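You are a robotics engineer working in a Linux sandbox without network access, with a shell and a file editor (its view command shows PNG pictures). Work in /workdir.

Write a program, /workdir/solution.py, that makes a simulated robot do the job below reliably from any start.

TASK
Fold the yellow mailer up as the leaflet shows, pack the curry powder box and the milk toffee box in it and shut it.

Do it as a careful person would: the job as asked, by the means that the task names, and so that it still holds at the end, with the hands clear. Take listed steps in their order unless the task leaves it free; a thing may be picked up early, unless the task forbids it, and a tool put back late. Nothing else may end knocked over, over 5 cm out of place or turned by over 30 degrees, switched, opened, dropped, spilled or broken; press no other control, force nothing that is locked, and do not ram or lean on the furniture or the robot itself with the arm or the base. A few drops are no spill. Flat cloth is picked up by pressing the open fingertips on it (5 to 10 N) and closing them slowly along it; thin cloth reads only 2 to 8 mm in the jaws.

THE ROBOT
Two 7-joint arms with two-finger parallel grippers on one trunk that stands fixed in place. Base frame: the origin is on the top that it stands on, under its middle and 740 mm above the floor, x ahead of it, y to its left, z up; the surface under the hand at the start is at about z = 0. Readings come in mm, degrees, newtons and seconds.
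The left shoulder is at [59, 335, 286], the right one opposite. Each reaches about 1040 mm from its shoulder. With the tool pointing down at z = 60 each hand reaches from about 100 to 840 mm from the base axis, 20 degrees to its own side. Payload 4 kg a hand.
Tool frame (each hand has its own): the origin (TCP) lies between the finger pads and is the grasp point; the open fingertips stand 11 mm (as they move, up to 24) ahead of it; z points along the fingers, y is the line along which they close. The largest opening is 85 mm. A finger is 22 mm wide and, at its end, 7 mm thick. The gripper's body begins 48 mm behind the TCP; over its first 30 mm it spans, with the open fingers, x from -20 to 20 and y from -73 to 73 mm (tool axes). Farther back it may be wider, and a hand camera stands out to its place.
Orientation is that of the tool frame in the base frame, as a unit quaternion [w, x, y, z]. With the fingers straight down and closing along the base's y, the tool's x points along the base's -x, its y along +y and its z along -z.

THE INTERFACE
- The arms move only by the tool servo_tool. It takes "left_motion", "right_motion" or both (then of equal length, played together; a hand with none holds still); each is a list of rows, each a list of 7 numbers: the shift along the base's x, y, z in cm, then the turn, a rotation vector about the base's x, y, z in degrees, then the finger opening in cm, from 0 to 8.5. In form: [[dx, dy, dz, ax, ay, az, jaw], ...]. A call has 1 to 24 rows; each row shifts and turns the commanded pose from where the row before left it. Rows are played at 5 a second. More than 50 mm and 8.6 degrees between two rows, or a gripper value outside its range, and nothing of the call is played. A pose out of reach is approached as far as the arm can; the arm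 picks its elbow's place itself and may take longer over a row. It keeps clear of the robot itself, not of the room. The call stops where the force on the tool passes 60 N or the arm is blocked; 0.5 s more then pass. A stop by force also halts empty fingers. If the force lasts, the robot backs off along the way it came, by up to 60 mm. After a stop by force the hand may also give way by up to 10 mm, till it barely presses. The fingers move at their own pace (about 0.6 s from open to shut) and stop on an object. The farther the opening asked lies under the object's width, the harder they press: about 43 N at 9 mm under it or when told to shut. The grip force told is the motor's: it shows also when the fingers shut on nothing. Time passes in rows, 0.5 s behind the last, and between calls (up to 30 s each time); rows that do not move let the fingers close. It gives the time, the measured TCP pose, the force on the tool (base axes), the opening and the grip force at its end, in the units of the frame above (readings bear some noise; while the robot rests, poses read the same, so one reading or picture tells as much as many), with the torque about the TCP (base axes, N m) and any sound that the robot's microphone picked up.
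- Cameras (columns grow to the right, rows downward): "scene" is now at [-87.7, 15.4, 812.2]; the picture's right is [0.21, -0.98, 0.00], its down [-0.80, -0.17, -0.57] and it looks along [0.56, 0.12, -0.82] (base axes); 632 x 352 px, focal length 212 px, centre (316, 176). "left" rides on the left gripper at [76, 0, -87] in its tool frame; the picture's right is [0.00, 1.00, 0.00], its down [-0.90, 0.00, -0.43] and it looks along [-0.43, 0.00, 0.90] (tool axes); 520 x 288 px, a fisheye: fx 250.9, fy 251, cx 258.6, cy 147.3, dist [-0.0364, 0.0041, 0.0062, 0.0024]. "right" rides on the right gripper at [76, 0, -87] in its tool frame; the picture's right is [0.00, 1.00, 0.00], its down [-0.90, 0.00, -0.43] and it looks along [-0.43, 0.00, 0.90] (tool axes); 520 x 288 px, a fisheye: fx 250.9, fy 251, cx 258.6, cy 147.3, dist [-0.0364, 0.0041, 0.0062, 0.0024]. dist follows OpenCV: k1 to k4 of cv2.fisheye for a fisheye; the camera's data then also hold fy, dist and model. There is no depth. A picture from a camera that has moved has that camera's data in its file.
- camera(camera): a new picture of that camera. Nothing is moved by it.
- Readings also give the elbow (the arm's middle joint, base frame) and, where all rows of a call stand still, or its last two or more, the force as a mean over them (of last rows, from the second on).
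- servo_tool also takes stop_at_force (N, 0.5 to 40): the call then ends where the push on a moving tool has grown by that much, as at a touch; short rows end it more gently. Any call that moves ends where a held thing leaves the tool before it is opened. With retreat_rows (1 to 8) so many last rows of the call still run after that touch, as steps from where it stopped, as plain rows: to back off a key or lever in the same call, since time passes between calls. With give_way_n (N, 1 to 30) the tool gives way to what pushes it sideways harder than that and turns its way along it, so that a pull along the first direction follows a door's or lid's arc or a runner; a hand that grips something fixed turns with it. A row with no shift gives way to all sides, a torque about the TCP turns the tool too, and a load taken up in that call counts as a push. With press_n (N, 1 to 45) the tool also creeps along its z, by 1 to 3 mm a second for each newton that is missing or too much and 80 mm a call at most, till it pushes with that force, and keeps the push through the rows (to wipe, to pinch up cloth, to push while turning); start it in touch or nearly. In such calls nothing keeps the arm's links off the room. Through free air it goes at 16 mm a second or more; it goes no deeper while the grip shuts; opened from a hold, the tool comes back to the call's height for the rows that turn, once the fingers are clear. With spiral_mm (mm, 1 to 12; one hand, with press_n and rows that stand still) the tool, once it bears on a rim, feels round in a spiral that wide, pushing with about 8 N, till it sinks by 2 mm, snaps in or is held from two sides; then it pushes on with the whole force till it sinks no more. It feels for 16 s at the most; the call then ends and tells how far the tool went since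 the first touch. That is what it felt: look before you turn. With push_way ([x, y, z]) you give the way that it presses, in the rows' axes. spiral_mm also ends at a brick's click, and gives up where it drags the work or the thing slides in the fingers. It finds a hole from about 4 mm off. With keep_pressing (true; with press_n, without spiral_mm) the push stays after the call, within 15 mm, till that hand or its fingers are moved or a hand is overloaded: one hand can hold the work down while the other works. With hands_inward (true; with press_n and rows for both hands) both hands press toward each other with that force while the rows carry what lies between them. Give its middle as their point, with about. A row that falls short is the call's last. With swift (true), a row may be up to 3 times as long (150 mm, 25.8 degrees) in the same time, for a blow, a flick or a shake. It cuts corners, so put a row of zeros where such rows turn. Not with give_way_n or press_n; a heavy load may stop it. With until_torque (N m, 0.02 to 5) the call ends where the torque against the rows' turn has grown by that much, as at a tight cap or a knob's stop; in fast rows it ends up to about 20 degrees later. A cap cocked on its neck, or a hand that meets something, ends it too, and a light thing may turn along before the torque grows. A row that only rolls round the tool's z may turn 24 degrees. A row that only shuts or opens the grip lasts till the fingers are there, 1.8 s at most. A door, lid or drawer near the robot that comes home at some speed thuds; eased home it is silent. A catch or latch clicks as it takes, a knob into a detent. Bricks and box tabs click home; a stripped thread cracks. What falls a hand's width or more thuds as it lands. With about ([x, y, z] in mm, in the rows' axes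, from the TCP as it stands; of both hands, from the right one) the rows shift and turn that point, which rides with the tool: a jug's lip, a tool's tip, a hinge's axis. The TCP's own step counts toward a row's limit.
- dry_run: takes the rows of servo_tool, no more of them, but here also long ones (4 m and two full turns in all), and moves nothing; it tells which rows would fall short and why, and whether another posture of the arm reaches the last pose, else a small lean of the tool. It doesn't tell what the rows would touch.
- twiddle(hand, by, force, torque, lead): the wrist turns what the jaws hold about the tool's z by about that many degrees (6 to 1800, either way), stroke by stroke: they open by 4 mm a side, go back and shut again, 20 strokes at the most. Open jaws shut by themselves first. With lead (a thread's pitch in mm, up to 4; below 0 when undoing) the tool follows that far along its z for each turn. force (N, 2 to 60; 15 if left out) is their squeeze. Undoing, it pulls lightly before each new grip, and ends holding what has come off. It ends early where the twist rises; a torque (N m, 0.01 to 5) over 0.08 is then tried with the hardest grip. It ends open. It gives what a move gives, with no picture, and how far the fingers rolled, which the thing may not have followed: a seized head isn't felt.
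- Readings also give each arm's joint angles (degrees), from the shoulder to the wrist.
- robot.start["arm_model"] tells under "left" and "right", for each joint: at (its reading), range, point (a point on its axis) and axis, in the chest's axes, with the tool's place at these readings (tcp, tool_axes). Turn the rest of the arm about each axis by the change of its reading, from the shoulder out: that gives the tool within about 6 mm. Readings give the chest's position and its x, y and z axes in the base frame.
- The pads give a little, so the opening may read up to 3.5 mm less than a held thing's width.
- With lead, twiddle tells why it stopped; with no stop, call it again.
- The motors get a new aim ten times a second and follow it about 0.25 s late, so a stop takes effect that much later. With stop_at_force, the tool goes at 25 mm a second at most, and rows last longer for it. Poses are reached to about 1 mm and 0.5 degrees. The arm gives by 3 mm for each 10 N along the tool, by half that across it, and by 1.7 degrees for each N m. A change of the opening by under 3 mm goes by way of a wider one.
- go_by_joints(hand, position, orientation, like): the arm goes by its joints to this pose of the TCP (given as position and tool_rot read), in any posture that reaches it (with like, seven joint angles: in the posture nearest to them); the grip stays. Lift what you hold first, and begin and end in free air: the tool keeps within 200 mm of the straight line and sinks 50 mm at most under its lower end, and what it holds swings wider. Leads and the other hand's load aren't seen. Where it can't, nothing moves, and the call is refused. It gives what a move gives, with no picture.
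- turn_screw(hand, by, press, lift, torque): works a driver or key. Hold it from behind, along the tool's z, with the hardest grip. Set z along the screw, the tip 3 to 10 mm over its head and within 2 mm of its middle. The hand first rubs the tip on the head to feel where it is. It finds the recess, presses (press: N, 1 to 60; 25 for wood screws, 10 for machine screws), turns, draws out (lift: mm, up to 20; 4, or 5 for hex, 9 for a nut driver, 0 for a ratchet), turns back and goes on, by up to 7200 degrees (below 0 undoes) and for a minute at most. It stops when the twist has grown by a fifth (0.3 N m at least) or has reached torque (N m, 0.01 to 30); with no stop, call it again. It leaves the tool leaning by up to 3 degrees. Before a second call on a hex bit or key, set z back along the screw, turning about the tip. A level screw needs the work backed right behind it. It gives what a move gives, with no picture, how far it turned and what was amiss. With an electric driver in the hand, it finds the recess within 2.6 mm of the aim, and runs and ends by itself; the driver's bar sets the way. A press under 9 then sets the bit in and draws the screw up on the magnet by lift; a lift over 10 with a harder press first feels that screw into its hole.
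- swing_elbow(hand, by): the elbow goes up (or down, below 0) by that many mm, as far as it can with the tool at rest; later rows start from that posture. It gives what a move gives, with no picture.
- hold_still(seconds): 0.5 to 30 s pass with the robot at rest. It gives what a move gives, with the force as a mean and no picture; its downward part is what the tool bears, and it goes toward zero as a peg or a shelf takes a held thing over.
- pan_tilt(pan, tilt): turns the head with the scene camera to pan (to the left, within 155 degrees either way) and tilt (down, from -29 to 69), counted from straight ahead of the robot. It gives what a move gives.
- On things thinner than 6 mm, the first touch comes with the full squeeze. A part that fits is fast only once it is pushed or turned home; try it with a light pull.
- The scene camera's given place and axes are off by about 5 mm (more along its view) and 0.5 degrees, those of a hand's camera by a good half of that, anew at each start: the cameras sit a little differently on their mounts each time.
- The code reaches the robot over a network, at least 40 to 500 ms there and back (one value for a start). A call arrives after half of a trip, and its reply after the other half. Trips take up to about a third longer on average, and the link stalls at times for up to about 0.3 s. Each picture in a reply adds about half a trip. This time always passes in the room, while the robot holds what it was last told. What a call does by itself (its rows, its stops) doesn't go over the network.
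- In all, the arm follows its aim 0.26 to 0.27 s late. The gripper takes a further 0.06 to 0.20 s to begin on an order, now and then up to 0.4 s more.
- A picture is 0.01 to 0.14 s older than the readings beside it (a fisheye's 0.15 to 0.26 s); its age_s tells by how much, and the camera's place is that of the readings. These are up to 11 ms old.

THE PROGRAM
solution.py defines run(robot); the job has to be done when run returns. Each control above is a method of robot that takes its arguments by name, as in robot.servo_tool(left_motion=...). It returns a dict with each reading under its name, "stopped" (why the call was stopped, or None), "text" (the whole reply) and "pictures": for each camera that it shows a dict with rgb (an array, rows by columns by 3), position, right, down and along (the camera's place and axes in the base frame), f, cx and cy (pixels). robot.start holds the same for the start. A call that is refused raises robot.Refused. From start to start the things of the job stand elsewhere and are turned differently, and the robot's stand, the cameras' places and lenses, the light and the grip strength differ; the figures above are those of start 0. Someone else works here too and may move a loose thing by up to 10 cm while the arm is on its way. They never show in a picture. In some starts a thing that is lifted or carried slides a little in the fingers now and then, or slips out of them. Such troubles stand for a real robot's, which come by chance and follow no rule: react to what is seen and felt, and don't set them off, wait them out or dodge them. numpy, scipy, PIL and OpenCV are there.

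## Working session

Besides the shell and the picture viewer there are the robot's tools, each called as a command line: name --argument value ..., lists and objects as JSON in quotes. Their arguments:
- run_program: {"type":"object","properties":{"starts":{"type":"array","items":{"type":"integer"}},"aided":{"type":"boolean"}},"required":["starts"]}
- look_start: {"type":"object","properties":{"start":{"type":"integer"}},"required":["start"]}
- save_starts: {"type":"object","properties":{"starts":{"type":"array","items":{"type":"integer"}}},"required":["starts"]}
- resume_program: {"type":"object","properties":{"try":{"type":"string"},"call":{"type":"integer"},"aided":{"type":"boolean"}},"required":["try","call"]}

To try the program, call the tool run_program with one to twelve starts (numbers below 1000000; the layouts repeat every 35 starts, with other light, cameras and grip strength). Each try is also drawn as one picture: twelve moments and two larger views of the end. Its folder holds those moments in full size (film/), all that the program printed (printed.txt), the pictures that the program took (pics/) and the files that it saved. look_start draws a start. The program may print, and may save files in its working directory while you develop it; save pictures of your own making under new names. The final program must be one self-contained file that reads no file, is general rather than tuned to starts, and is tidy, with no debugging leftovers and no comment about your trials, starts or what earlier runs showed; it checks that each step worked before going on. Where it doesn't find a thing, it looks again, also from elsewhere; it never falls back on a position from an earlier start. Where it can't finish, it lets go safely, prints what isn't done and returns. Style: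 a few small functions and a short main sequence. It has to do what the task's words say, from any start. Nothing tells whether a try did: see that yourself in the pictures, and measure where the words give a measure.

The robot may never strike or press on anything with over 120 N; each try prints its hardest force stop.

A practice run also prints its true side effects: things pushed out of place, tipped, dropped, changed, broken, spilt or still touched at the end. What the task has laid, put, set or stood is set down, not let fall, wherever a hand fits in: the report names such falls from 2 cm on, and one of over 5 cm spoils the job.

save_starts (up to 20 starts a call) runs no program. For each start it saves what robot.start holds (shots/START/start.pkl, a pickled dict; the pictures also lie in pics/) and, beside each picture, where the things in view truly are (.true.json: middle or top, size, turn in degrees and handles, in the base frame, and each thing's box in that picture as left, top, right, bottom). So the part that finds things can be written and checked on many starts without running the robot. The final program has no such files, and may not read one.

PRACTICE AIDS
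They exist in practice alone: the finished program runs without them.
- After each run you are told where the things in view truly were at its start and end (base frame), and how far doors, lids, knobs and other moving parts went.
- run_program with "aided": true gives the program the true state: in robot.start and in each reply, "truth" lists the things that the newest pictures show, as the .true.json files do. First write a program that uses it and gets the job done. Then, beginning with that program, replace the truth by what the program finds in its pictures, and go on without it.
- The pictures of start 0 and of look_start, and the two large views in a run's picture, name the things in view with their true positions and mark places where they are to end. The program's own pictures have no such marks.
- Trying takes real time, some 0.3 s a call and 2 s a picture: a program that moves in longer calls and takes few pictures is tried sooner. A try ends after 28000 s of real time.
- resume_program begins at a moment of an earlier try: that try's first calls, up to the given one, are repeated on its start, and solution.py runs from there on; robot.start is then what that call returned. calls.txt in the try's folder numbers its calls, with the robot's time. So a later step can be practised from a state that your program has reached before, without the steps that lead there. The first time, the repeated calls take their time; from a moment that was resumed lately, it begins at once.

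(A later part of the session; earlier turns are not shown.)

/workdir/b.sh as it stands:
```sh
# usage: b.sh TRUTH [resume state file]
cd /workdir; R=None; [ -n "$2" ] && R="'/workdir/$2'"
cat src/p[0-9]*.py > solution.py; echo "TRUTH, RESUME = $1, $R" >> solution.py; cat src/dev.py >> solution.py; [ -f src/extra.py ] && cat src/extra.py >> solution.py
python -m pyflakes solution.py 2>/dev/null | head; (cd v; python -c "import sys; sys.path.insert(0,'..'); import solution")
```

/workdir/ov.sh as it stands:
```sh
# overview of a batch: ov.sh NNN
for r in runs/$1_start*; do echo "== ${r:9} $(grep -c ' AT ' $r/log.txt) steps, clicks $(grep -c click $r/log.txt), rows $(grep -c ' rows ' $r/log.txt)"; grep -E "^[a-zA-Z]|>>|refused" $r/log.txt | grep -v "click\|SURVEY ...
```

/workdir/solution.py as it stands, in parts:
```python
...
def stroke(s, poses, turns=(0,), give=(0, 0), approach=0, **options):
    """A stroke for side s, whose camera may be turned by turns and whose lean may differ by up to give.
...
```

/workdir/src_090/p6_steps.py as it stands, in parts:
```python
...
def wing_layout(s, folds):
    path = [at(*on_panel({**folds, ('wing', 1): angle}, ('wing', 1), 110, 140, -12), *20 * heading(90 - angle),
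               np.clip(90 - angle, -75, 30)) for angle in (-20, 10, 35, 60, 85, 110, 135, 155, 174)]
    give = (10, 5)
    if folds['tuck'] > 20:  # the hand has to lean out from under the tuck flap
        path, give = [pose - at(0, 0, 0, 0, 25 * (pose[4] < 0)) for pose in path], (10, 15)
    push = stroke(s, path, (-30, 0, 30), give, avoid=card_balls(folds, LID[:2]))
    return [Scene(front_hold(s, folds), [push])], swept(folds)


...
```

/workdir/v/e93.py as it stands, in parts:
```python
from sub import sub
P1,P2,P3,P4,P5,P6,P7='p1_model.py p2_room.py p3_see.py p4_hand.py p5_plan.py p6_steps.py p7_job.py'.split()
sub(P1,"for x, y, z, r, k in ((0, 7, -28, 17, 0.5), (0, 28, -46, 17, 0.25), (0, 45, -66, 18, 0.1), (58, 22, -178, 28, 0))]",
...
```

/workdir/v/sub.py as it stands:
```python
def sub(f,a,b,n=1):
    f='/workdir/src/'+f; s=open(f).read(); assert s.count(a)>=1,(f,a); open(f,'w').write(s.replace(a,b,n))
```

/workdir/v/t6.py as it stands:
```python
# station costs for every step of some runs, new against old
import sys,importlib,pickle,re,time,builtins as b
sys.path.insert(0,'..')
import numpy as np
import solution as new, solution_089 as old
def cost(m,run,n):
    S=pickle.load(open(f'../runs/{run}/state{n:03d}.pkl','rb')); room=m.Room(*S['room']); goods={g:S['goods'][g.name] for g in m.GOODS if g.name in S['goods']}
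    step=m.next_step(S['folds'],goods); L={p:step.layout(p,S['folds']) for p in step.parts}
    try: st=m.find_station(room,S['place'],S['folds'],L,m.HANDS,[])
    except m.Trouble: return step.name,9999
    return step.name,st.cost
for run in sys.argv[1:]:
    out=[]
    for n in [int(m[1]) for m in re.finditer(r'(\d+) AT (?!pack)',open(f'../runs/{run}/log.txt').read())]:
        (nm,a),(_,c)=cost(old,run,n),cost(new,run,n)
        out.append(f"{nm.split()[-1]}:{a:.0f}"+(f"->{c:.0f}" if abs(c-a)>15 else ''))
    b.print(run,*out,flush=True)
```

run_program --starts '[38,39,42,43,48,53,59,62,64,66,67,69]' --aided true

```text
start 38: the program ran to its end; ended at 2858 s after 1297 calls; force stops 0; side effects: none; picture: runs/090_start38/film.png
truly, at the start (base frame, mm): yellow mailer middle [537.0, 423.0, 2.0], turned -175.0 degrees; curry powder box middle [851.0, 400.0, 9.0], turned -31.0 degrees; yellow mailer inside top [538.0, 419.0, 3.0], turned -175.0 degrees; milk toffee box middle [282.0, 203.0, 9.0], turned -18.0 degrees; leaflet middle [530.0, 46.0, 133.0], turned 180.0 degrees; yellow mailer right front ear middle [423.0, 493.0, 2.0], turned to -0.0 degrees (shut 90.0, open 0.0); yellow mailer right wall top middle [385.0, 408.0, 2.0], turned to -0.0 degrees (shut 90.0, open 0.0); yellow mailer right outer wall middle [419.0, 412.0, 2.0], turned to -0.0 degrees (shut 90.0, open 0.0); yellow mailer right inner wall middle [352.0, 405.0, 2.0], turned to -0.0 degrees (shut 90.0, open 0.0); yellow mailer front wall middle [530.0, 504.0, 2.0], turned to 0.0 degrees (shut 90.0, open 0.0); leaflet middle [530.0, -162.0, 133.0], turned 0.0 degrees; yellow mailer right back ear middle [438.0, 333.0, 2.0], turned to 0.0 degrees (shut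 90.0, open 0.0); yellow mailer right lid wing middle [454.0, 252.0, 2.0], turned to 0.0 degrees (shut 90.0, open 0.0); yellow mailer left front ear middle [637.0, 513.0, 2.0], turned to -0.0 degrees (shut 90.0, open 0.0); yellow mailer tuck flap middle [560.0, 185.0, 2.0], turned to -0.0 degrees (shut 90.0, open 0.0); yellow mailer back wall middle [545.0, 341.0, 2.0], turned to -0.0 degrees (shut 90.0, open 0.0)
truly, at the end (base frame, mm): wide pierced sleeve middle [195.0, -455.0, 38.0], turned 0.0 degrees
truly, parts that move: yellow mailer right front ear turns from 90 (shut) to 0 (open) degrees: -0 at the start, -77.5 to 164.7 on the way, 89.4 at the end; yellow mailer right wall top turns from 90 (shut) to 0 (open) degrees: -0 at the start, -0.2 to 93.7 on the way, 88.4 at the end; yellow mailer right outer wall turns from 90 (shut) to 0 (open) degrees: -0 at the start, -0.1 to 90.5 on the way, 89.5 at the end; yellow mailer right inner wall turns from 90 (shut) to 0 (open) degrees: -0 at the start, -0 to 135.7 on the way, 90.9 at the end; yellow mailer front wall turns from 90 (shut) to 0 (open) degrees: 0 at the start, 0 to 160.9 on the way, 89.8 at the end; yellow mailer right back ear turns from 90 (shut) to 0 (open) degrees: 0 at the start, -28.1 to 170.2 on the way, 89.4 at the end; yellow mailer right lid wing turns from 90 (shut) to 0 (open) degrees: 0 at the start, -2 to 165.5 on the way, 95 at the end; yellow mailer left front ear turns from 90 (shut) to 0 (open) degrees: -0 at the start, -77.5 to 160 on the way, 89.4 at the end

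start 39: the program ran to its end; ended at 2724 s after 1342 calls; force stops 0; side effects: none; picture: runs/090_start39/film.png
truly, at the start (base frame, mm): yellow mailer middle [536.0, 469.0, 2.0], turned -149.0 degrees; curry powder box middle [910.0, 434.0, 9.0], turned 114.0 degrees; yellow mailer inside top [538.0, 466.0, 3.0], turned -149.0 degrees; milk toffee box middle [228.0, 349.0, 9.0], turned 129.0 degrees; leaflet middle [530.0, 46.0, 133.0], turned 180.0 degrees; yellow mailer front wall middle [493.0, 539.0, 2.0], turned to 0.0 degrees (shut 90.0, open 0.0); leaflet middle [530.0, -162.0, 133.0], turned 0.0 degrees; yellow mailer right front ear middle [402.0, 482.0, 2.0], turned to -0.0 degrees (shut 90.0, open 0.0); yellow mailer left front ear middle [586.0, 594.0, 2.0], turned to -0.0 degrees (shut 90.0, open 0.0); yellow mailer right outer wall middle [434.0, 407.0, 2.0], turned to -0.0 degrees (shut 90.0, open 0.0); yellow mailer left outer wall middle [637.0, 531.0, 2.0], turned to -0.0 degrees (shut 90.0, open 0.0); yellow mailer right wall top middle [405.0, 390.0, 2.0], turned to -0.0 degrees (shut 90.0, open 0.0); yellow mailer left wall top middle [666.0, 549.0, 2.0], turned to -0.0 degrees (shut 90.0, open 0.0); yellow mailer right inner wall middle [377.0, 373.0, 2.0], turned to -0.0 degrees (shut 90.0, open 0.0); yellow mailer left inner wall middle [694.0, 566.0, 2.0], turned to -0.0 degrees (shut 90.0, open 0.0); yellow mailer back wall middle [578.0, 399.0, 2.0], turned to -0.0 degrees (shut 90.0, open 0.0)
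truly, at the end (base frame, mm): wide pierced sleeve middle [195.0, -455.0, 38.0], turned 0.0 degrees
truly, parts that move: yellow mailer front wall turns from 90 (shut) to 0 (open) degrees: 0 at the start, 0 to 161 on the way, 89.1 at the end; yellow mailer right front ear turns from 90 (shut) to 0 (open) degrees: -0 at the start, -77.8 to 158.9 on the way, 89.4 at the end; yellow mailer left front ear turns from 90 (shut) to 0 (open) degrees: -0 at the start, -77.8 to 166.3 on the way, 89.4 at the end; yellow mailer right outer wall turns from 90 (shut) to 0 (open) degrees: -0 at the start, -0.2 to 90.5 on the way, 89.5 at the end; yellow mailer left outer wall turns from 90 (shut) to 0 (open) degrees: -0 at the start, -0.1 to 90.5 on the way, 89.5 at the end; yellow mailer right wall top turns from 90 (shut) to 0 (open) degrees: -0 at the start, -0.1 to 94.7 on the way, 89.3 at the end; yellow mailer left wall top turns from 90 (shut) to 0 (open) degrees: -0 at the start, -0 to 93.9 on the way, 88.9 at the end; yellow mailer right inner wall turns from 90 (shut) to 0 (open) degrees: -0 at the start, -0 to 138.5 on the way, 90 at the end

start 42: the program ran to its end; ended at 3068 s after 1472 calls; force stops 0; side effects: none; picture: runs/090_start42/film.png
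truly, at the start (base frame, mm): yellow mailer middle [468.0, 426.0, 2.0], turned -179.0 degrees; curry powder box middle [834.0, 400.0, 9.0], turned -84.0 degrees; yellow mailer inside top [469.0, 422.0, 3.0], turned -179.0 degrees; milk toffee box middle [274.0, 319.0, 9.0], turned -6.0 degrees; leaflet middle [530.0, 47.0, 133.0], turned 180.0 degrees; yellow mailer front wall middle [468.0, 507.0, 2.0], turned to 0.0 degrees (shut 90.0, open 0.0); yellow mailer right front ear middle [360.0, 505.0, 2.0], turned to -0.0 degrees (shut 90.0, open 0.0); yellow mailer left front ear middle [575.0, 507.0, 2.0], turned to -0.0 degrees (shut 90.0, open 0.0); leaflet middle [530.0, -162.0, 133.0], turned 0.0 degrees; yellow mailer right outer wall middle [349.0, 425.0, 2.0], turned to -0.0 degrees (shut 90.0, open 0.0); yellow mailer left outer wall middle [587.0, 427.0, 2.0], turned to -0.0 degrees (shut 90.0, open 0.0); yellow mailer right wall top middle [316.0, 424.0, 2.0], turned to -0.0 degrees (shut 90.0, open 0.0); yellow mailer tuck flap middle [471.0, 187.0, 2.0], turned to -0.0 degrees (shut 90.0, open 0.0); yellow mailer left wall top middle [621.0, 427.0, 2.0], turned to -0.0 degrees (shut 90.0, open 0.0); yellow mailer back wall middle [469.0, 343.0, 2.0], turned to -0.0 degrees (shut 90.0, open 0.0); yellow mailer right inner wall middle [283.0, 424.0, 2.0], turned to -0.0 degrees (shut 90.0, open 0.0)
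truly, at the end (base frame, mm): wide pierced sleeve middle [195.0, -455.0, 38.0], turned 0.0 degrees
truly, parts that move: yellow mailer front wall turns from 90 (shut) to 0 (open) degrees: 0 at the start, 0 to 161.3 on the way, 89.1 at the end; yellow mailer right front ear turns from 90 (shut) to 0 (open) degrees: -0 at the start, -78.6 to 160.2 on the way, 89.4 at the end; yellow mailer left front ear turns from 90 (shut) to 0 (open) degrees: -0 at the start, -78.6 to 163 on the way, 89.4 at the end; yellow mailer right outer wall turns from 90 (shut) to 0 (open) degrees: -0 at the start, -0.2 to 90.5 on the way, 89.5 at the end; yellow mailer left outer wall turns from 90 (shut) to 0 (open) degrees: -0 at the start, -0.1 to 90.5 on the way, 89.5 at the end; yellow mailer right wall top turns from 90 (shut) to 0 (open) degrees: -0 at the start, -0 to 94.1 on the way, 87.7 at the end; yellow mailer tuck flap turns from 90 (shut) to 0 (open) degrees: -0 at the start, -12.6 to 115.8 on the way, 88.2 at the end; yellow mailer left wall top turns from 90 (shut) to 0 (open) degrees: -0 at the start, -0 to 92.3 on the way, 87.7 at the end

start 43: the program ran to its end; ended at 3522 s after 1531 calls; force stops 0; side effects: none; picture: runs/090_start43/film.png
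truly, at the start (base frame, mm): yellow mailer middle [489.0, 398.0, 2.0], turned -146.0 degrees; curry powder box middle [817.0, 449.0, 9.0], turned 73.0 degrees; yellow mailer inside top [491.0, 394.0, 3.0], turned -146.0 degrees; milk toffee box middle [258.0, 362.0, 9.0], turned -55.0 degrees; leaflet middle [530.0, 46.0, 133.0], turned 180.0 degrees; yellow mailer right lid wing middle [497.0, 207.0, 2.0], turned to 0.0 degrees (shut 90.0, open 0.0); yellow mailer right back ear middle [445.0, 271.0, 2.0], turned to 0.0 degrees (shut 90.0, open 0.0); leaflet middle [530.0, -162.0, 133.0], turned 0.0 degrees; yellow mailer tuck flap middle [622.0, 199.0, 2.0], turned to -0.0 degrees (shut 90.0, open 0.0); yellow mailer left front ear middle [533.0, 524.0, 2.0], turned to -0.0 degrees (shut 90.0, open 0.0); yellow mailer front wall middle [443.0, 465.0, 2.0], turned to 0.0 degrees (shut 90.0, open 0.0); yellow mailer lid middle [580.0, 263.0, 2.0], turned to -0.0 degrees (shut 90.0, open 0.0); yellow mailer right inner wall middle [335.0, 294.0, 2.0], turned to -0.0 degrees (shut 90.0, open 0.0); yellow mailer right wall top middle [362.0, 312.0, 2.0], turned to -0.0 degrees (shut 90.0, open 0.0); yellow mailer right outer wall middle [390.0, 331.0, 2.0], turned to -0.0 degrees (shut 90.0, open 0.0); yellow mailer back wall middle [535.0, 329.0, 2.0], turned to -0.0 degrees (shut 90.0, open 0.0)
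truly, at the end (base frame, mm): wide pierced sleeve middle [195.0, -455.0, 38.0], turned 0.0 degrees
truly, parts that move: yellow mailer right lid wing turns from 90 (shut) to 0 (open) degrees: 0 at the start, 0 to 162.5 on the way, 93.8 at the end; yellow mailer right back ear turns from 90 (shut) to 0 (open) degrees: 0 at the start, -34.2 to 170.8 on the way, 89.4 at the end; yellow mailer tuck flap turns from 90 (shut) to 0 (open) degrees: -0 at the start, -12.9 to 118.3 on the way, 88.2 at the end; yellow mailer left front ear turns from 90 (shut) to 0 (open) degrees: -0 at the start, -78.8 to 165.8 on the way, 89.4 at the end; yellow mailer front wall turns from 90 (shut) to 0 (open) degrees: 0 at the start, 0 to 161.4 on the way, 89.1 at the end; yellow mailer lid turns from 90 (shut) to 0 (open) degrees: -0 at the start, -9.4 to 91.4 on the way, 91.4 at the end; yellow mailer right inner wall turns from 90 (shut) to 0 (open) degrees: -0 at the start, -0 to 130.1 on the way, 92.1 at the end; yellow mailer right wall top turns from 90 (shut) to 0 (open) degrees: -0 at the start, -0.3 to 93.8 on the way, 87.2 at the end

start 48: the program ran to its end; ended at 2515 s after 1215 calls; force stops 0; side effects: none; picture: runs/090_start48/film.png
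truly, at the start (base frame, mm): yellow mailer middle [208.0, 60.0, 2.0], turned 88.0 degrees; curry powder box middle [192.0, -253.0, 9.0], turned 26.0 degrees; yellow mailer inside top [204.0, 60.0, 3.0], turned 88.0 degrees; milk toffee box middle [4.0, 233.0, 9.0], turned -176.0 degrees; yellow mailer left front ear middle [284.0, -51.0, 2.0], turned to -0.0 degrees (shut 90.0, open 0.0); yellow mailer front wall middle [289.0, 57.0, 2.0], turned to 0.0 degrees (shut 90.0, open 0.0); yellow mailer right front ear middle [292.0, 164.0, 2.0], turned to -0.0 degrees (shut 90.0, open 0.0); yellow mailer left wall top middle [202.0, -93.0, 2.0], turned to -0.0 degrees (shut 90.0, open 0.0); yellow mailer left inner wall middle [201.0, -126.0, 2.0], turned to -0.0 degrees (shut 90.0, open 0.0); yellow mailer left outer wall middle [203.0, -59.0, 2.0], turned to -0.0 degrees (shut 90.0, open 0.0); yellow mailer right inner wall middle [214.0, 245.0, 2.0], turned to -0.0 degrees (shut 90.0, open 0.0); yellow mailer right wall top middle [213.0, 212.0, 2.0], turned to -0.0 degrees (shut 90.0, open 0.0); yellow mailer right outer wall middle [212.0, 179.0, 2.0], turned to -0.0 degrees (shut 90.0, open 0.0); yellow mailer left back ear middle [123.0, -45.0, 2.0], turned to 0.0 degrees (shut 90.0, open 0.0); yellow mailer right back ear middle [131.0, 170.0, 2.0], turned to 0.0 degrees (shut 90.0, open 0.0); yellow mailer back wall middle [125.0, 63.0, 2.0], turned to -0.0 degrees (shut 90.0, open 0.0)
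truly, at the end (base frame, mm): steel barrel middle [110.0, 600.0, 35.0], turned 90.0 degrees; brass die middle [110.0, 710.0, 11.0], turned 90.0 degrees; ring cradle middle [230.0, 660.0, 7.0], turned 94.0 degrees; dough roll middle [-5.0, 700.0, 32.0], turned 90.0 degrees; dough saucer middle [-5.0, 700.0, 3.0], turned 90.0 degrees; press stand middle [70.0, 900.0, 103.0], turned 90.0 degrees
truly, parts that move: yellow mailer left front ear turns from 90 (shut) to 0 (open) degrees: -0 at the start, -77.5 to 159.5 on the way, 89.4 at the end; yellow mailer front wall turns from 90 (shut) to 0 (open) degrees: 0 at the start, 0 to 160.9 on the way, 89.3 at the end; yellow mailer right front ear turns from 90 (shut) to 0 (open) degrees: -0 at the start, -77.5 to 158.4 on the way, 89.4 at the end; yellow mailer left wall top turns from 90 (shut) to 0 (open) degrees: -0 at the start, -0 to 90.8 on the way, 85.6 at the end; yellow mailer left inner wall turns from 90 (shut) to 0 (open) degrees: -0 at the start, -0 to 134.7 on the way, 93.7 at the end; yellow mailer left outer wall turns from 90 (shut) to 0 (open) degrees: -0 at the start, -0.2 to 90.5 on the way, 89.6 at the end; yellow mailer right inner wall turns from 90 (shut) to 0 (open) degrees: -0 at the start, -0 to 137.4 on the way, 96.7 at the end; yellow mailer right wall top turns from 90 (shut) to 0 (open) degrees: -0 at the start, -0 to 90.8 on the way, 82.5 at the end

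start 53: the program ran to its end; ended at 3006 s after 1260 calls; force stops 0; side effects: none; picture: runs/090_start53/film.png
truly, at the start (base frame, mm): yellow mailer middle [178.0, 22.0, 2.0], turned 64.0 degrees; curry powder box middle [-2.0, -220.0, 9.0], turned -34.0 degrees; yellow mailer inside top [174.0, 23.0, 3.0], turned 64.0 degrees; milk toffee box middle [243.0, 423.0, 9.0], turned -20.0 degrees; yellow mailer right front ear middle [297.0, 84.0, 2.0], turned to -0.0 degrees (shut 90.0, open 0.0); yellow mailer front wall middle [251.0, -14.0, 2.0], turned to 0.0 degrees (shut 90.0, open 0.0); yellow mailer right outer wall middle [229.0, 129.0, 2.0], turned to -0.0 degrees (shut 90.0, open 0.0); yellow mailer right wall top middle [244.0, 159.0, 2.0], turned to -0.0 degrees (shut 90.0, open 0.0); yellow mailer left front ear middle [204.0, -110.0, 2.0], turned to -0.0 degrees (shut 90.0, open 0.0); yellow mailer right inner wall middle [258.0, 189.0, 2.0], turned to -0.0 degrees (shut 90.0, open 0.0); yellow mailer right back ear middle [152.0, 153.0, 2.0], turned to 0.0 degrees (shut 90.0, open 0.0); yellow mailer left outer wall middle [126.0, -86.0, 2.0], turned to -0.0 degrees (shut 90.0, open 0.0); yellow mailer back wall middle [104.0, 57.0, 2.0], turned to -0.0 degrees (shut 90.0, open 0.0); yellow mailer left wall top middle [111.0, -116.0, 2.0], turned to -0.0 degrees (shut 90.0, open 0.0); yellow mailer left inner wall middle [97.0, -146.0, 2.0], turned to -0.0 degrees (shut 90.0, open 0.0); yellow mailer left back ear middle [59.0, -40.0, 2.0], turned to 0.0 degrees (shut 90.0, open 0.0)
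truly, at the end (base frame, mm): yellow mailer middle [216.0, -17.0, 2.0], turned -130.0 degrees; curry powder box middle [193.0, -50.0, 12.0], turned 140.0 degrees; yellow mailer inside top [219.0, -20.0, 3.0], turned -130.0 degrees; milk toffee box middle [246.0, 6.0, 12.0], turned -40.0 degrees; brass die middle [110.0, 710.0, 11.0], turned 90.0 degrees; ring cradle middle [230.0, 660.0, 7.0], turned 94.0 degrees; dough roll middle [-5.0, 700.0, 32.0], turned 90.0 degrees; dough saucer middle [-5.0, 700.0, 3.0], turned 90.0 degrees; press stand middle [70.0, 900.0, 103.0], turned 90.0 degrees
truly, parts that move: yellow mailer right front ear turns from 90 (shut) to 0 (open) degrees: -0 at the start, -78.7 to 160.1 on the way, 89.4 at the end; yellow mailer front wall turns from 90 (shut) to 0 (open) degrees: 0 at the start, 0 to 161.3 on the way, 87.8 at the end; yellow mailer right outer wall turns from 90 (shut) to 0 (open) degrees: -0 at the start, -0.2 to 90.5 on the way, 89.6 at the end; yellow mailer right wall top turns from 90 (shut) to 0 (open) degrees: -0 at the start, -0 to 89 on the way, 83.7 at the end; yellow mailer left front ear turns from 90 (shut) to 0 (open) degrees: -0 at the start, -78.7 to 160.7 on the way, 89.4 at the end; yellow mailer right inner wall turns from 90 (shut) to 0 (open) degrees: -0 at the start, -0.1 to 139.2 on the way, 95.6 at the end; yellow mailer right back ear turns from 90 (shut) to 0 (open) degrees: 0 at the start, -30.6 to 168.2 on the way, 89.4 at the end; yellow mailer left outer wall turns from 90 (shut) to 0 (open) degrees: -0 at the start, -0.1 to 90.6 on the way, 89.5 at the end

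start 59: the program ran to its end; ended at 2751 s after 1358 calls; force stops 0; side effects: none; picture: runs/090_start59/film.png
truly, at the start (base frame, mm): yellow mailer middle [183.0, 21.0, 2.0], turned 95.0 degrees; curry powder box middle [-1.0, -167.0, 9.0], turned 172.0 degrees; yellow mailer inside top [179.0, 20.0, 3.0], turned 95.0 degrees; milk toffee box middle [161.0, 282.0, 9.0], turned -178.0 degrees; yellow mailer left front ear middle [274.0, -79.0, 2.0], turned to -0.0 degrees (shut 90.0, open 0.0); yellow mailer front wall middle [265.0, 28.0, 2.0], turned to 0.0 degrees (shut 90.0, open 0.0); yellow mailer right front ear middle [253.0, 135.0, 2.0], turned to -0.0 degrees (shut 90.0, open 0.0); yellow mailer left outer wall middle [194.0, -98.0, 2.0], turned to -0.0 degrees (shut 90.0, open 0.0); yellow mailer left wall top middle [198.0, -132.0, 2.0], turned to -0.0 degrees (shut 90.0, open 0.0); yellow mailer left inner wall middle [201.0, -164.0, 2.0], turned to -0.0 degrees (shut 90.0, open 0.0); yellow mailer right inner wall middle [166.0, 206.0, 2.0], turned to -0.0 degrees (shut 90.0, open 0.0); yellow mailer right wall top middle [169.0, 173.0, 2.0], turned to -0.0 degrees (shut 90.0, open 0.0); yellow mailer right outer wall middle [172.0, 139.0, 2.0], turned to -0.0 degrees (shut 90.0, open 0.0); yellow mailer left back ear middle [113.0, -94.0, 2.0], turned to 0.0 degrees (shut 90.0, open 0.0)
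truly, at the end (base frame, mm): steel barrel middle [110.0, 600.0, 35.0], turned 90.0 degrees; brass die middle [110.0, 710.0, 11.0], turned 90.0 degrees; ring cradle middle [230.0, 660.0, 7.0], turned 94.0 degrees; dough roll middle [-5.0, 700.0, 32.0], turned 90.0 degrees; dough saucer middle [-5.0, 700.0, 3.0], turned 90.0 degrees; press stand middle [70.0, 900.0, 103.0], turned 90.0 degrees
truly, parts that move: yellow mailer left front ear turns from 90 (shut) to 0 (open) degrees: -0 at the start, -77.1 to 165.8 on the way, 89.4 at the end; yellow mailer front wall turns from 90 (shut) to 0 (open) degrees: 0 at the start, 0 to 160.8 on the way, 89.1 at the end; yellow mailer right front ear turns from 90 (shut) to 0 (open) degrees: -0 at the start, -77.1 to 159.5 on the way, 89.4 at the end; yellow mailer left outer wall turns from 90 (shut) to 0 (open) degrees: -0 at the start, -0.2 to 90.5 on the way, 89.6 at the end; yellow mailer left wall top turns from 90 (shut) to 0 (open) degrees: -0 at the start, -0 to 91.6 on the way, 85.7 at the end; yellow mailer left inner wall turns from 90 (shut) to 0 (open) degrees: -0 at the start, -0.1 to 131.6 on the way, 93.6 at the end; yellow mailer right inner wall turns from 90 (shut) to 0 (open) degrees: -0 at the start, -0 to 135.4 on the way, 92.6 at the end; yellow mailer right wall top turns from 90 (shut) to 0 (open) degrees: -0 at the start, -0 to 92.7 on the way, 86.7 at the end

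start 62: the simulator could not run this start; take another

start 64: the program ran to its end; ended at 2573 s after 1156 calls; force stops 0; side effects: none; picture: runs/090_start64/film.png
truly, at the start (base frame, mm): yellow mailer middle [593.0, 440.0, 2.0], turned 177.0 degrees; curry powder box middle [875.0, 454.0, 9.0], turned 45.0 degrees; yellow mailer inside top [593.0, 436.0, 3.0], turned 177.0 degrees; milk toffee box middle [263.0, 281.0, 9.0], turned -146.0 degrees; leaflet middle [530.0, 46.0, 133.0], turned -180.0 degrees; yellow mailer tuck flap middle [579.0, 201.0, 2.0], turned to -0.0 degrees (shut 90.0, open 0.0); leaflet middle [530.0, -161.0, 133.0], turned 0.0 degrees; yellow mailer right inner wall middle [408.0, 451.0, 2.0], turned to -0.0 degrees (shut 90.0, open 0.0); yellow mailer right lid wing middle [485.0, 283.0, 2.0], turned to 0.0 degrees (shut 90.0, open 0.0); yellow mailer right wall top middle [441.0, 449.0, 2.0], turned to -0.0 degrees (shut 90.0, open 0.0); yellow mailer right front ear middle [491.0, 527.0, 2.0], turned to -0.0 degrees (shut 90.0, open 0.0); yellow mailer right outer wall middle [475.0, 447.0, 2.0], turned to -0.0 degrees (shut 90.0, open 0.0); yellow mailer lid middle [584.0, 278.0, 2.0], turned to -0.0 degrees (shut 90.0, open 0.0); yellow mailer right back ear middle [481.0, 366.0, 2.0], turned to 0.0 degrees (shut 90.0, open 0.0); yellow mailer front wall middle [598.0, 521.0, 2.0], turned to 0.0 degrees (shut 90.0, open 0.0); yellow mailer left lid wing middle [683.0, 272.0, 2.0], turned to 0.0 degrees (shut 90.0, open 0.0)
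truly, at the end (base frame, mm): wide pierced sleeve middle [195.0, -455.0, 38.0], turned 0.0 degrees
truly, parts that move: yellow mailer tuck flap turns from 90 (shut) to 0 (open) degrees: -0 at the start, -11.4 to 116.7 on the way, 88 at the end; yellow mailer right inner wall turns from 90 (shut) to 0 (open) degrees: -0 at the start, -0 to 135.7 on the way, 91 at the end; yellow mailer right lid wing turns from 90 (shut) to 0 (open) degrees: 0 at the start, -1.9 to 163.2 on the way, 94.1 at the end; yellow mailer right wall top turns from 90 (shut) to 0 (open) degrees: -0 at the start, -0.2 to 92.4 on the way, 88.3 at the end; yellow mailer right front ear turns from 90 (shut) to 0 (open) degrees: -0 at the start, -76.7 to 161.8 on the way, 89.4 at the end; yellow mailer right outer wall turns from 90 (shut) to 0 (open) degrees: -0 at the start, -0 to 90.5 on the way, 89.5 at the end; yellow mailer lid turns from 90 (shut) to 0 (open) degrees: -0 at the start, -5.6 to 91.5 on the way, 91.5 at the end; yellow mailer right back ear turns from 90 (shut) to 0 (open) degrees: 0 at the start, -30.1 to 172 on the way, 89.5 at the end

start 66: the program ran to its end; ended at 2631 s after 1174 calls; force stops 0; side effects: none; picture: runs/090_start66/film.png
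truly, at the start (base frame, mm): yellow mailer middle [587.0, 476.0, 2.0], turned -170.0 degrees; curry powder box middle [886.0, 273.0, 9.0], turned 13.0 degrees; yellow mailer inside top [588.0, 472.0, 3.0], turned -170.0 degrees; milk toffee box middle [200.0, 439.0, 9.0], turned 46.0 degrees; yellow mailer right outer wall middle [470.0, 456.0, 2.0], turned to -0.0 degrees (shut 90.0, open 0.0); leaflet middle [572.0, 69.0, 133.0], turned -176.0 degrees; yellow mailer right wall top middle [436.0, 450.0, 2.0], turned to -0.0 degrees (shut 90.0, open 0.0); yellow mailer right front ear middle [467.0, 537.0, 2.0], turned to -0.0 degrees (shut 90.0, open 0.0); yellow mailer right inner wall middle [404.0, 444.0, 2.0], turned to -0.0 degrees (shut 90.0, open 0.0); yellow mailer right back ear middle [495.0, 378.0, 2.0], turned to 0.0 degrees (shut 90.0, open 0.0); yellow mailer front wall middle [573.0, 557.0, 2.0], turned to 0.0 degrees (shut 90.0, open 0.0); leaflet middle [530.0, -162.0, 133.0], turned 0.0 degrees; yellow mailer back wall middle [601.0, 395.0, 2.0], turned to -0.0 degrees (shut 90.0, open 0.0); yellow mailer right lid wing middle [517.0, 299.0, 2.0], turned to 0.0 degrees (shut 90.0, open 0.0); yellow mailer lid middle [615.0, 316.0, 2.0], turned to -0.0 degrees (shut 90.0, open 0.0); yellow mailer left front ear middle [679.0, 574.0, 2.0], turned to -0.0 degrees (shut 90.0, open 0.0)
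truly, at the end (base frame, mm): wide pierced sleeve middle [195.0, -455.0, 38.0], turned 0.0 degrees
truly, parts that move: yellow mailer right outer wall turns from 90 (shut) to 0 (open) degrees: -0 at the start, -0 to 90.5 on the way, 89.5 at the end; yellow mailer right wall top turns from 90 (shut) to 0 (open) degrees: -0 at the start, -0.3 to 92.8 on the way, 88.4 at the end; yellow mailer right front ear turns from 90 (shut) to 0 (open) degrees: -0 at the start, -75.8 to 169.3 on the way, 89.4 at the end; yellow mailer right inner wall turns from 90 (shut) to 0 (open) degrees: -0 at the start, -0 to 131.7 on the way, 90.9 at the end; yellow mailer right back ear turns from 90 (shut) to 0 (open) degrees: 0 at the start, -36.7 to 172 on the way, 89.5 at the end; yellow mailer front wall turns from 90 (shut) to 0 (open) degrees: 0 at the start, 0 to 160.4 on the way, 89.1 at the end; yellow mailer back wall turns from 90 (shut) to 0 (open) degrees: -0 at the start, -0.1 to 150.8 on the way, 91.3 at the end; yellow mailer right lid wing turns from 90 (shut) to 0 (open) degrees: 0 at the start, -2.1 to 159.7 on the way, 92.5 at the end

start 67: the program ran to its end; ended at 2345 s after 1125 calls; force stops 0; side effects: none; picture: runs/090_start67/film.png
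truly, at the start (base frame, mm): yellow mailer middle [184.0, -144.0, 2.0], turned 74.0 degrees; curry powder box middle [259.0, -370.0, 9.0], turned -33.0 degrees; yellow mailer inside top [180.0, -143.0, 3.0], turned 74.0 degrees; milk toffee box middle [20.0, 140.0, 9.0], turned -16.0 degrees; yellow mailer left front ear middle [233.0, -270.0, 2.0], turned to -0.0 degrees (shut 90.0, open 0.0); yellow mailer right front ear middle [291.0, -63.0, 2.0], turned to -0.0 degrees (shut 90.0, open 0.0); yellow mailer front wall middle [263.0, -166.0, 2.0], turned to 0.0 degrees (shut 90.0, open 0.0); yellow mailer left inner wall middle [134.0, -323.0, 2.0], turned to -0.0 degrees (shut 90.0, open 0.0); yellow mailer left wall top middle [143.0, -292.0, 2.0], turned to -0.0 degrees (shut 90.0, open 0.0); yellow mailer left outer wall middle [152.0, -259.0, 2.0], turned to -0.0 degrees (shut 90.0, open 0.0); yellow mailer right inner wall middle [234.0, 34.0, 2.0], turned to -0.0 degrees (shut 90.0, open 0.0); yellow mailer right wall top middle [225.0, 3.0, 2.0], turned to -0.0 degrees (shut 90.0, open 0.0); yellow mailer right outer wall middle [216.0, -30.0, 2.0], turned to -0.0 degrees (shut 90.0, open 0.0)
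truly, at the end (base frame, mm): yellow mailer middle [213.0, 26.0, 2.0], turned -123.0 degrees; curry powder box middle [194.0, -9.0, 12.0], turned 147.0 degrees; yellow mailer inside top [216.0, 24.0, 3.0], turned -123.0 degrees; milk toffee box middle [239.0, 54.0, 12.0], turned 148.0 degrees; press stand middle [70.0, 800.0, 103.0], turned 90.0 degrees; dough roll middle [-5.0, 600.0, 32.0], turned 90.0 degrees; ring cradle middle [230.0, 560.0, 7.0], turned 94.0 degrees; dough saucer middle [-5.0, 600.0, 3.0], turned 90.0 degrees; leaflet middle [-179.0, 800.0, 133.0], turned 90.0 degrees
truly, parts that move: yellow mailer left front ear turns from 90 (shut) to 0 (open) degrees: -0 at the start, -78.9 to 157.8 on the way, 89.4 at the end; yellow mailer right front ear turns from 90 (shut) to 0 (open) degrees: -0 at the start, -78.9 to 160.2 on the way, 89.4 at the end; yellow mailer front wall turns from 90 (shut) to 0 (open) degrees: 0 at the start, 0 to 161.4 on the way, 89.4 at the end; yellow mailer left inner wall turns from 90 (shut) to 0 (open) degrees: -0 at the start, -0 to 136.5 on the way, 89.4 at the end; yellow mailer left wall top turns from 90 (shut) to 0 (open) degrees: -0 at the start, -0 to 94.7 on the way, 89.9 at the end; yellow mailer left outer wall turns from 90 (shut) to 0 (open) degrees: -0 at the start, -0.1 to 90.5 on the way, 89.5 at the end; yellow mailer right inner wall turns from 90 (shut) to 0 (open) degrees: -0 at the start, -0 to 136.1 on the way, 90.2 at the end; yellow mailer right wall top turns from 90 (shut) to 0 (open) degrees: -0 at the start, -0 to 93.2 on the way, 89.1 at the end

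start 69: the program ran to its end; ended at 2653 s after 1257 calls; force stops 0; side effects: none; picture: runs/090_start69/film.png
truly, at the start (base frame, mm): yellow mailer middle [585.0, 411.0, 2.0], turned -151.0 degrees; curry powder box middle [883.0, 298.0, 9.0], turned -59.0 degrees; yellow mailer inside top [587.0, 407.0, 3.0], turned -151.0 degrees; milk toffee box middle [244.0, 332.0, 9.0], turned -16.0 degrees; leaflet middle [530.0, 46.0, 133.0], turned 180.0 degrees; leaflet middle [530.0, -162.0, 133.0], turned 0.0 degrees; yellow mailer front wall middle [545.0, 482.0, 2.0], turned to 0.0 degrees (shut 90.0, open 0.0); yellow mailer right front ear middle [452.0, 429.0, 2.0], turned to -0.0 degrees (shut 90.0, open 0.0); yellow mailer left front ear middle [640.0, 534.0, 2.0], turned to -0.0 degrees (shut 90.0, open 0.0); yellow mailer right lid wing middle [577.0, 221.0, 2.0], turned to 0.0 degrees (shut 90.0, open 0.0); yellow mailer right inner wall middle [422.0, 321.0, 2.0], turned to -0.0 degrees (shut 90.0, open 0.0); yellow mailer right outer wall middle [481.0, 353.0, 2.0], turned to -0.0 degrees (shut 90.0, open 0.0); yellow mailer right back ear middle [530.0, 288.0, 2.0], turned to 0.0 degrees (shut 90.0, open 0.0); yellow mailer right wall top middle [451.0, 337.0, 2.0], turned to -0.0 degrees (shut 90.0, open 0.0)
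truly, at the end (base frame, mm): wide pierced sleeve middle [195.0, -455.0, 38.0], turned 0.0 degrees
truly, parts that move: yellow mailer front wall turns from 90 (shut) to 0 (open) degrees: 0 at the start, 0 to 160.8 on the way, 89.1 at the end; yellow mailer right front ear turns from 90 (shut) to 0 (open) degrees: -0 at the start, -77.1 to 163.7 on the way, 89.4 at the end; yellow mailer left front ear turns from 90 (shut) to 0 (open) degrees: -0 at the start, -77.1 to 158.5 on the way, 89.4 at the end; yellow mailer right lid wing turns from 90 (shut) to 0 (open) degrees: 0 at the start, -1.5 to 164.2 on the way, 95 at the end; yellow mailer right inner wall turns from 90 (shut) to 0 (open) degrees: -0 at the start, -0 to 140.6 on the way, 91.4 at the end; yellow mailer right outer wall turns from 90 (shut) to 0 (open) degrees: -0 at the start, -0.1 to 90.5 on the way, 89.5 at the end; yellow mailer right back ear turns from 90 (shut) to 0 (open) degrees: 0 at the start, -30.1 to 171.2 on the way, 89.5 at the end; yellow mailer right wall top turns from 90 (shut) to 0 (open) degrees: -0 at the start, -1.6 to 91.9 on the way, 87.9 at the end
```

```bash
cd /workdir; ./ov.sh 090 120; for r in runs/090_start*; do echo "#### $r"; [ -f $r/log.txt ] && grep -E " (shut_lid|touch|press_lid|grip|let_go) " $r/log.txt | tail -11 | grep -v nudge | cut -c1-90 | grep "L=\|B=" | tail -4 ; done
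```

```text
== start38 20 steps, clicks 2, rows 2
bending a wing: the wing jammed
1294 LOOK [441 396 -541] F=90 B=90 L=90 T=88 w+=95 t+=82 i+=97 w-=98 t-=82 i-=97 | v2 s0.82 0s e(-0.2,1.4,-0.2)
== start39 20 steps, clicks 2, rows 5
bending a wing: the wing jammed
1339 LOOK [503 389 522] F=91 B=91 L=91 T=85 w+=95 t+=82 i+=97 w-=95 t-=82 i-=97 | v2 s0.81 0s e(0.0,0.3,-0.1)
== start42 22 steps, clicks 2, rows 8
bending a wing: the wing jammed
1469 LOOK [582 294 418] F=91 B=91 L=90 T=89 w+=96 t+=88 i+=92 w-=92 t-=82 i-=97 | v2 s0.82 1s e(-0.4,1.7,0.5)
== start43 23 steps, clicks 2, rows 3
leaning the lid back: the mailer has moved
bending a wing: the wing jammed
1528 LOOK [563 312 421] F=91 B=91 L=91 T=88 w+=96 t+=82 i+=97 w-=90 t-=82 i-=97 | v2 s0.80 0s e(0.6,1.2,0.6)
== start48 18 steps, clicks 2, rows 36
1212 LOOK [210 10 -52] F=88 B=91 L=88 T=85 w+=96 t+=82 i+=97 w-=93 t-=82 i-=97 | v2 s0.78 0s e(-0.2,-1.1,0.0)
== start53 20 steps, clicks 2, rows 24
bending a wing: the wing jammed
1257 LOOK [217 -17 -131] F=91 B=91 L=87 T=86 w+=94 t+=82 i+=97 w-=99 t-=82 i-=97 | v2 s0.83 1s e(0.5,-1.3,0.5)
== start59 20 steps, clicks 2, rows 45
folding the front wall: the milk toffee box slipped out of the fingers
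bending a wing: the wing jammed
1355 LOOK [209 111 -46] F=88 B=91 L=88 T=85 w+=97 t+=88 i+=92 w-=96 t-=88 i-=92 | v2 s0.80 1s e(0.7,-1.3,-0.0)
== start64 17 steps, clicks 2, rows 2
1153 LOOK [441 388 -541] F=91 B=91 L=90 T=88 w+=95 t+=82 i+=97 w-=98 t-=82 i-=97 | v2 s0.81 0s e(-1.4,1.1,0.1)
== start66 17 steps, clicks 2, rows 3
1171 LOOK [507 435 -552] F=92 B=91 L=91 T=88 w+=93 t+=82 i+=97 w-=96 t-=82 i-=97 | v2 s0.83 0s e(0.9,-1.6,-0.5)
== start67 17 steps, clicks 2, rows 21
1122 LOOK [213 25 -123] F=89 B=91 L=85 T=87 w+=94 t+=82 i+=97 w-=95 t-=82 i-=97 | v2 s0.86 1s e(-0.9,-0.6,-0.3) !L=92
== start69 17 steps, clicks 2, rows 6
1254 LOOK [584 270 -309] F=91 B=91 L=89 T=85 w+=97 t+=82 i+=97 w-=98 t-=82 i-=97 | v2 s0.81 3s e(-0.7,-1.9,0.2)
#### runs/090_start38
1264 shut_lid L[-0 -10 78] f[1 -4 8] j52.8 | L=62
1265 shut_lid L[0 -15 67] f[2 -1 7] j60.8 | L=83 T=96
1266 touch L[1 -16 64] f[3 -4 7] j59.6 | L=87 T=92 t-=87 i+=91
1273 press_lid L[1 -27 61] f[0 -1 1] | L=92 T=88
#### runs/090_start39
1311 shut_lid L[-1 -15 69] f[0 -2 8] j62.3 | L=77 T=101
1312 touch L[-0 -15 68] f[0 -2 7] j62.5 | L=79
1314 shut_lid L[-2 -14 102] f[-2 -0 5] j73.6 | L=68 T=104
1319 press_lid L[-1 -27 60] f[-1 0 2] | L=91 T=88
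#### runs/090_start42
1439 shut_lid L[0 -9 79] f[0 -5 6] j52.6 | L=60
1440 shut_lid L[-1 -15 68] f[0 -3 5] j60.4 | L=81 T=98
1441 touch L[-0 -16 64] f[-1 1 4] j59.6 | L=88 T=91
1447 press_lid L[-0 -28 60] f[-2 3 8] | L=91 T=88
#### runs/090_start43
1499 shut_lid L[0 -9 78] f[1 -3 6] j52.8 | T=118 L=58
1500 shut_lid L[1 -18 70] f[0 -4 11] j53.9 | L=79 T=104
1501 touch L[-0 -17 64] f[0 -1 3] j59.2 | L=88 T=91
1507 press_lid L[1 -28 60] f[-0 3 10] | L=91 T=88
#### runs/090_start48
1184 shut_lid L[0 -8 79] f[-1 -3 9] j52.9 | L=57
1185 shut_lid L[0 -14 70] f[-2 -1 10] j63.0 | L=75 T=108
1188 shut_lid L[0 -13 97] f[-0 1 0] j59.6 | L=64 T=106 i-=94
1193 press_lid L[-1 -27 60] f[0 -1 2] | L=92 T=88
#### runs/090_start53
1230 shut_lid R[1 -14 71] f[1 -3 10] j61.0 | L=74 T=104 t-=87
1231 touch R[0 -14 69] f[3 -3 7] j60.9 | L=77 T=100
1233 shut_lid R[-0 -12 99] f[-0 0 2] j59.8 | L=64 T=106 i+=96 m[0 2 2 0]
1238 press_lid R[-1 -27 61] f[0 -1 2] | L=91 T=88 F=88
#### runs/090_start59
1327 shut_lid L[0 -8 78] f[-1 -4 8] j53.0 | L=59
1328 shut_lid L[1 -14 71] f[-1 -2 13] j61.1 | L=74 T=108
1331 shut_lid L[0 -15 100] f[-0 -0 -0] j62.6 | L=66
1336 press_lid L[-2 -27 60] f[-1 -0 3] | L=91 T=88
#### runs/090_start64
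1125 shut_lid L[1 -16 67] f[1 -2 7] j60.5 | L=81 T=98
1126 touch L[0 -17 65] f[0 -2 5] j60.2 | L=85 T=94
1128 shut_lid L[-0 -15 98] f[-2 -1 2] j59.2 | L=82 T=97 m[1 4 1 0]
1133 press_lid L[0 -26 61] f[1 -1 2] | L=92 T=88
#### runs/090_start66
1141 shut_lid L[-0 -16 70] f[2 -3 10] j62.2 | L=75 T=107
1142 touch L[-0 -18 65] f[2 -4 15] j64.7 | L=83 T=100
1144 shut_lid L[-3 -16 96] f[0 0 1] j59.6 | L=76
1149 press_lid L[-1 -28 60] f[2 3 10] | L=91 T=88
#### runs/090_start67
1095 shut_lid R[0 -16 69] f[2 -3 9] j61.2 | L=78 T=100
1096 touch R[0 -16 67] f[-1 -1 1] j68.5 | L=82 T=96
1098 shut_lid R[-0 -16 88] f[-1 0 1] j58.9 | L=78 T=100 m[1 2 2 0]
1103 press_lid R[-0 -27 61] f[1 -1 2] | L=92 T=88
#### runs/090_start69
1224 shut_lid L[0 -14 72] f[-1 -3 8] j60.8 | L=73 T=103 m[-0 3 1 0]
1225 touch L[-0 -15 66] f[-1 -5 14] j62.4 | L=81 T=99
1227 shut_lid L[1 -14 100] f[-0 -0 2] j59.6 | L=74 T=102 m[-0 -1 1 0]
1232 press_lid L[-0 -27 61] f[0 -0 2] | L=91 T=88
```

```bash
cd /workdir; for r in runs/090_start{38,39,42,43,53,59}; do echo "#### $r"; grep -E "AT (bend|lean|pack)| bend_wing |jammed|moved$|LOOK" $r/log.txt | sed 's/fe.=90\|be.=90\|[oti][+-]=[89].//g; s/  */ /g; s/| v.*e(.*)//' | awk '/AT pack/{p=1} p' | awk '/LOOK/{last=$0; next} /AT/{n=0; print last} {n++; if(n<=2 || /jam|moved/) print}' | grep -v "pack\|flap" | cut -c1-105 | tail -n +3; done
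```

```text
#### runs/090_start38
943 LOOK [288 311 -332] F=90 B=85 
943 AT bend wing [288 311 -332] 1 left [-10 0 180] [-2 24 30] t=2008 cpu=5
963 bend_wing L[87 30 96] f[2 3 1] | w+=34 F=91 L=22 m[-7 -3 -0 1]
bending a wing: the wing jammed
1001 LOOK [283 289 -331] F=97 B=91 w+=24  !F=90
1001 AT lean back [283 289 -331] 1 left [-15 0 180] [-0 -4 0] t=2142 cpu=3
1043 LOOK [282 290 -331] F=90 B=87 w+=22 
1043 AT bend wing [282 290 -331] 1 left [-15 0 180] [-7 24 30] t=2238 cpu=3
1065 bend_wing L[55 32 94] f[1 -0 -0] | w+=145
1107 LOOK [361 353 -421] F=90 B=85 w+=97 
1107 AT bend wing [361 353 -421] -1 left [17 0 0] [2 24 120] t=2392 cpu=4
1126 bend_wing L[-55 34 94] f[-1 -1 0] | w-=145 m[3 1 -1 0]
1167 LOOK [523 313 -451] F=90 B=84 w+=95 w-=97 
#### runs/090_start39
993 LOOK [445 351 295] F=89 B=85 
993 AT bend wing [445 351 295] -1 left [10 0 0] [-3 19 150] t=1954 cpu=5
1013 bend_wing L[-89 31 95] f[-2 2 1] | w-=33 L=20 B=91 m[8 -2 1 1]
bending a wing: the wing jammed
1033 LOOK [448 345 296] F=91 B=93 w-=18 
1033 AT lean back [448 345 296] -1 left [10 0 0] [-30 -2 179] t=2046 cpu=0
1091 LOOK [408 387 296] F=90 B=85 w-=19 
1091 AT bend wing [408 387 296] -1 left [10 0 0] [-3 19 150] t=2184 cpu=5
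1111 bend_wing L[-55 32 92] f[-1 -1 -0] | w-=144
1152 LOOK [368 329 386] F=90 B=84 w-=95 
1152 AT bend wing [368 329 386] 1 left [-17 0 180] [3 19 0] t=2315 cpu=4
1173 bend_wing L[55 36 94] f[1 -2 0] | w+=150 L=-4 B=89 m[-3 3 2 0]
1214 LOOK [447 291 461] F=90 B=84 w+=96 w-=95 
#### runs/090_start42
1003 LOOK [417 309 297] F=90 B=85 
1003 AT bend wing [417 309 297] -1 left [10 0 0] [-3 19 150] t=1986 cpu=6
1019 bend_wing L[-87 34 95] f[-2 2 1] | w-=30 L=20 B=91 m[6 -4 0 1]
bending a wing: the wing jammed
1038 LOOK [420 301 296] F=91 B=92 w-=14 
1038 AT lean back [420 301 296] -1 left [17 0 0] [-15 -2 180] t=2078 cpu=0
1097 LOOK [463 344 281] F=89 B=90 w-=14 
1097 AT bend wing [463 344 281] -1 left [15 0 0] [2 19 150] t=2216 cpu=4
1119 bend_wing L[-55 27 92] f[-1 0 1] | w-=149
1160 LOOK [444 302 371] F=90 B=84 w-=91 
1160 AT bend wing [444 302 371] 1 left [-10 0 180] [-2 24 30] t=2366 cpu=4
1179 bend_wing L[86 33 98] f[3 2 2] | w+=33 L=22 B=91 m[-7 1 -1 2]
bending a wing: the wing jammed
1217 LOOK [379 360 312] F=97 B=91 w+=22 w-=91  !F=90
1217 AT lean back [379 360 312] -1 left [25 0 0] [-0 -3 0] t=2496 cpu=4
1275 LOOK [380 280 372] F=90 B=84 w+=22 w-=91 
1275 AT bend wing [380 280 372] 1 left [-17 0 180] [-2 19 60] t=2618 cpu=5
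1295 bend_wing L[55 35 93] f[1 -1 0] | w+=145
1335 LOOK [259 239 388] F=90 B=83 w+=95 w-=91 
#### runs/090_start43
1076 LOOK [392 388 288] F=90 B=85 
1076 AT bend wing [392 388 288] -1 left [10 0 0] [2 24 150] t=2402 cpu=5
1096 bend_wing L[-91 33 97] f[-0 3 1] | w-=22 L=22 B=91 m[3 -2 1 1]
bending a wing: the wing jammed
1116 LOOK [392 383 287] F=91 B=91 w-=13 
1116 AT lean back [392 383 287] -1 left [15 0 0] [-15 -3 180] t=2493 cpu=0
1176 LOOK [433 342 287] F=90 B=90 w-=12 
1176 AT bend wing [433 342 287] -1 left [10 0 0] [2 19 150] t=2637 cpu=3
1196 bend_wing L[-55 26 92] f[0 -1 -0] | w-=148
1237 LOOK [432 260 362] F=90 B=84 w-=92 
1237 AT bend wing [432 260 362] 1 left [-10 0 180] [-2 24 30] t=2791 cpu=4
1256 bend_wing L[86 34 97] f[3 3 1] | w+=32 L=22 B=91 m[-7 0 -0 1]
bending a wing: the wing jammed
1276 LOOK [425 259 362] F=91 B=90 L=5 w+=22 w-=89 
1276 AT lean back [425 259 362] 1 left [-17 0 180] [15 -3 0] t=2896 cpu=2
1335 LOOK [385 296 377] F=91 B=84 w+=21 w-=90 
1335 AT bend wing [385 296 377] 1 left [-17 0 180] [-2 19 60] t=3039 cpu=3
1354 bend_wing L[54 35 93] f[2 -1 0] | w+=148 L=-3
1395 LOOK [264 252 392] F=91 B=83 w+=95 w-=89 
#### runs/090_start53
909 LOOK [218 -40 -10] F=90 B=83 
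909 AT bend wing [218 -40 -10] 1 left [-10 0 180] [-2 24 30] t=2121 cpu=1
926 bend_wing L[83 34 97] f[1 2 2] | w+=27 F=91 L=22 B=91 m[-6 -5 -1 1]
bending a wing: the wing jammed
964 LOOK [213 41 -40] F=90 B=91 w+=14 
964 AT lean back [213 41 -40] 1 left [-15 0 180] [-0 -3 0] t=2259 cpu=2
1008 LOOK [215 42 -40] F=90 B=84 w+=13 
1008 AT bend wing [215 42 -40] 1 right [-10 0 180] [3 19 30] t=2360 cpu=0
1024 bend_wing R[55 35 93] f[1 -0 -0] | w+=145 L=-3
1070 LOOK [236 46 -131] F=91 B=83 w+=96 
1070 AT bend wing [236 46 -131] -1 left [17 0 0] [-3 19 180] t=2528 cpu=5
1092 bend_wing L[-56 36 93] f[-2 -0 -0] | w-=142 L=-3
1133 LOOK [217 46 -176] F=90 B=82 w+=95 w-=99 
#### runs/090_start59
998 LOOK [207 26 -179] F=90 B=84 
998 AT bend wing [207 26 -179] -1 right [10 0 0] [2 24 150] t=1964 cpu=0
1020 bend_wing R[-91 33 96] f[-1 2 0] | w-=20 L=21 m[3 -2 1 1]
bending a wing: the wing jammed
1063 LOOK [243 -11 -179] F=90 B=91 w-=11 
1063 AT lean back [243 -11 -179] -1 right [10 0 0] [-15 -2 180] t=2117 cpu=3
1101 LOOK [244 -10 -179] F=89 B=84 w-=10 
1101 AT bend wing [244 -10 -179] -1 right [10 0 0] [2 19 180] t=2198 cpu=0
1121 bend_wing R[-55 34 93] f[-1 -0 -0] | w-=146 L=-3
1163 LOOK [203 49 -45] F=90 B=83 w-=96 
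1163 AT bend wing [203 49 -45] 1 left [-17 0 180] [-2 24 0] t=2344 cpu=4
1184 bend_wing L[55 36 94] f[1 -1 0] | w+=146 
1226 LOOK [225 91 -15] F=90 B=83 w+=97 w-=97 
```

```bash
cd /workdir; cp solution.py v/solution_089.py; cd v; python - <<'E'
from sub import sub
sub('p6_steps.py',"push = stroke(s, path, (-30, 0, 30), give,","push = stroke(s, path, (-30, 30), give,")
E
cd ..; ./b.sh False; cd v; sed -i 's/AT (?!pack)/AT (?=bend wing)/' t6.py; (timeout 550 python t6.py 090_start{38,39,42,43,48,53} 089_start{35,36,37,41,44} > o1.txt &  timeout 550 python t6.py 090_start{59,64,66,67,69} 089_start{50,51,54,55,57,58,68}  > o2.txt; wait); cat o1.txt o2.txt
```

```text
090_start38 wing:156->175 wing:157 wing:249
090_start39 wing:158 wing:148 wing:205
090_start42 wing:179 wing:76->128 wing:220 wing:151
090_start43 wing:167 wing:60->119 wing:254->211 wing:142
090_start48 wing:148 wing:225
090_start53 wing:174->194 wing:148 wing:202
089_start35 wing:50->130 wing:251->132 wing:159
089_start36 wing:53->84 wing:158
089_start37 wing:46->121 wing:137
089_start41 wing:173 wing:205
089_start44 wing:80 wing:182
090_start59 wing:162->184 wing:124 wing:234
090_start64 wing:50->81 wing:142
090_start66 wing:113 wing:196
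090_start67 wing:65 wing:172
090_start69 wing:44->91 wing:152
089_start50 wing:146 wing:563
089_start51 wing:86 wing:290->169
089_start54 wing:321->349 wing:225
089_start55 wing:194->249 wing:135 wing:245->201
089_start57 wing:155->183 wing:126 wing:234
089_start58 wing:154->173 wing:156 wing:226
089_start68 wing:131->150 wing:306->262
```

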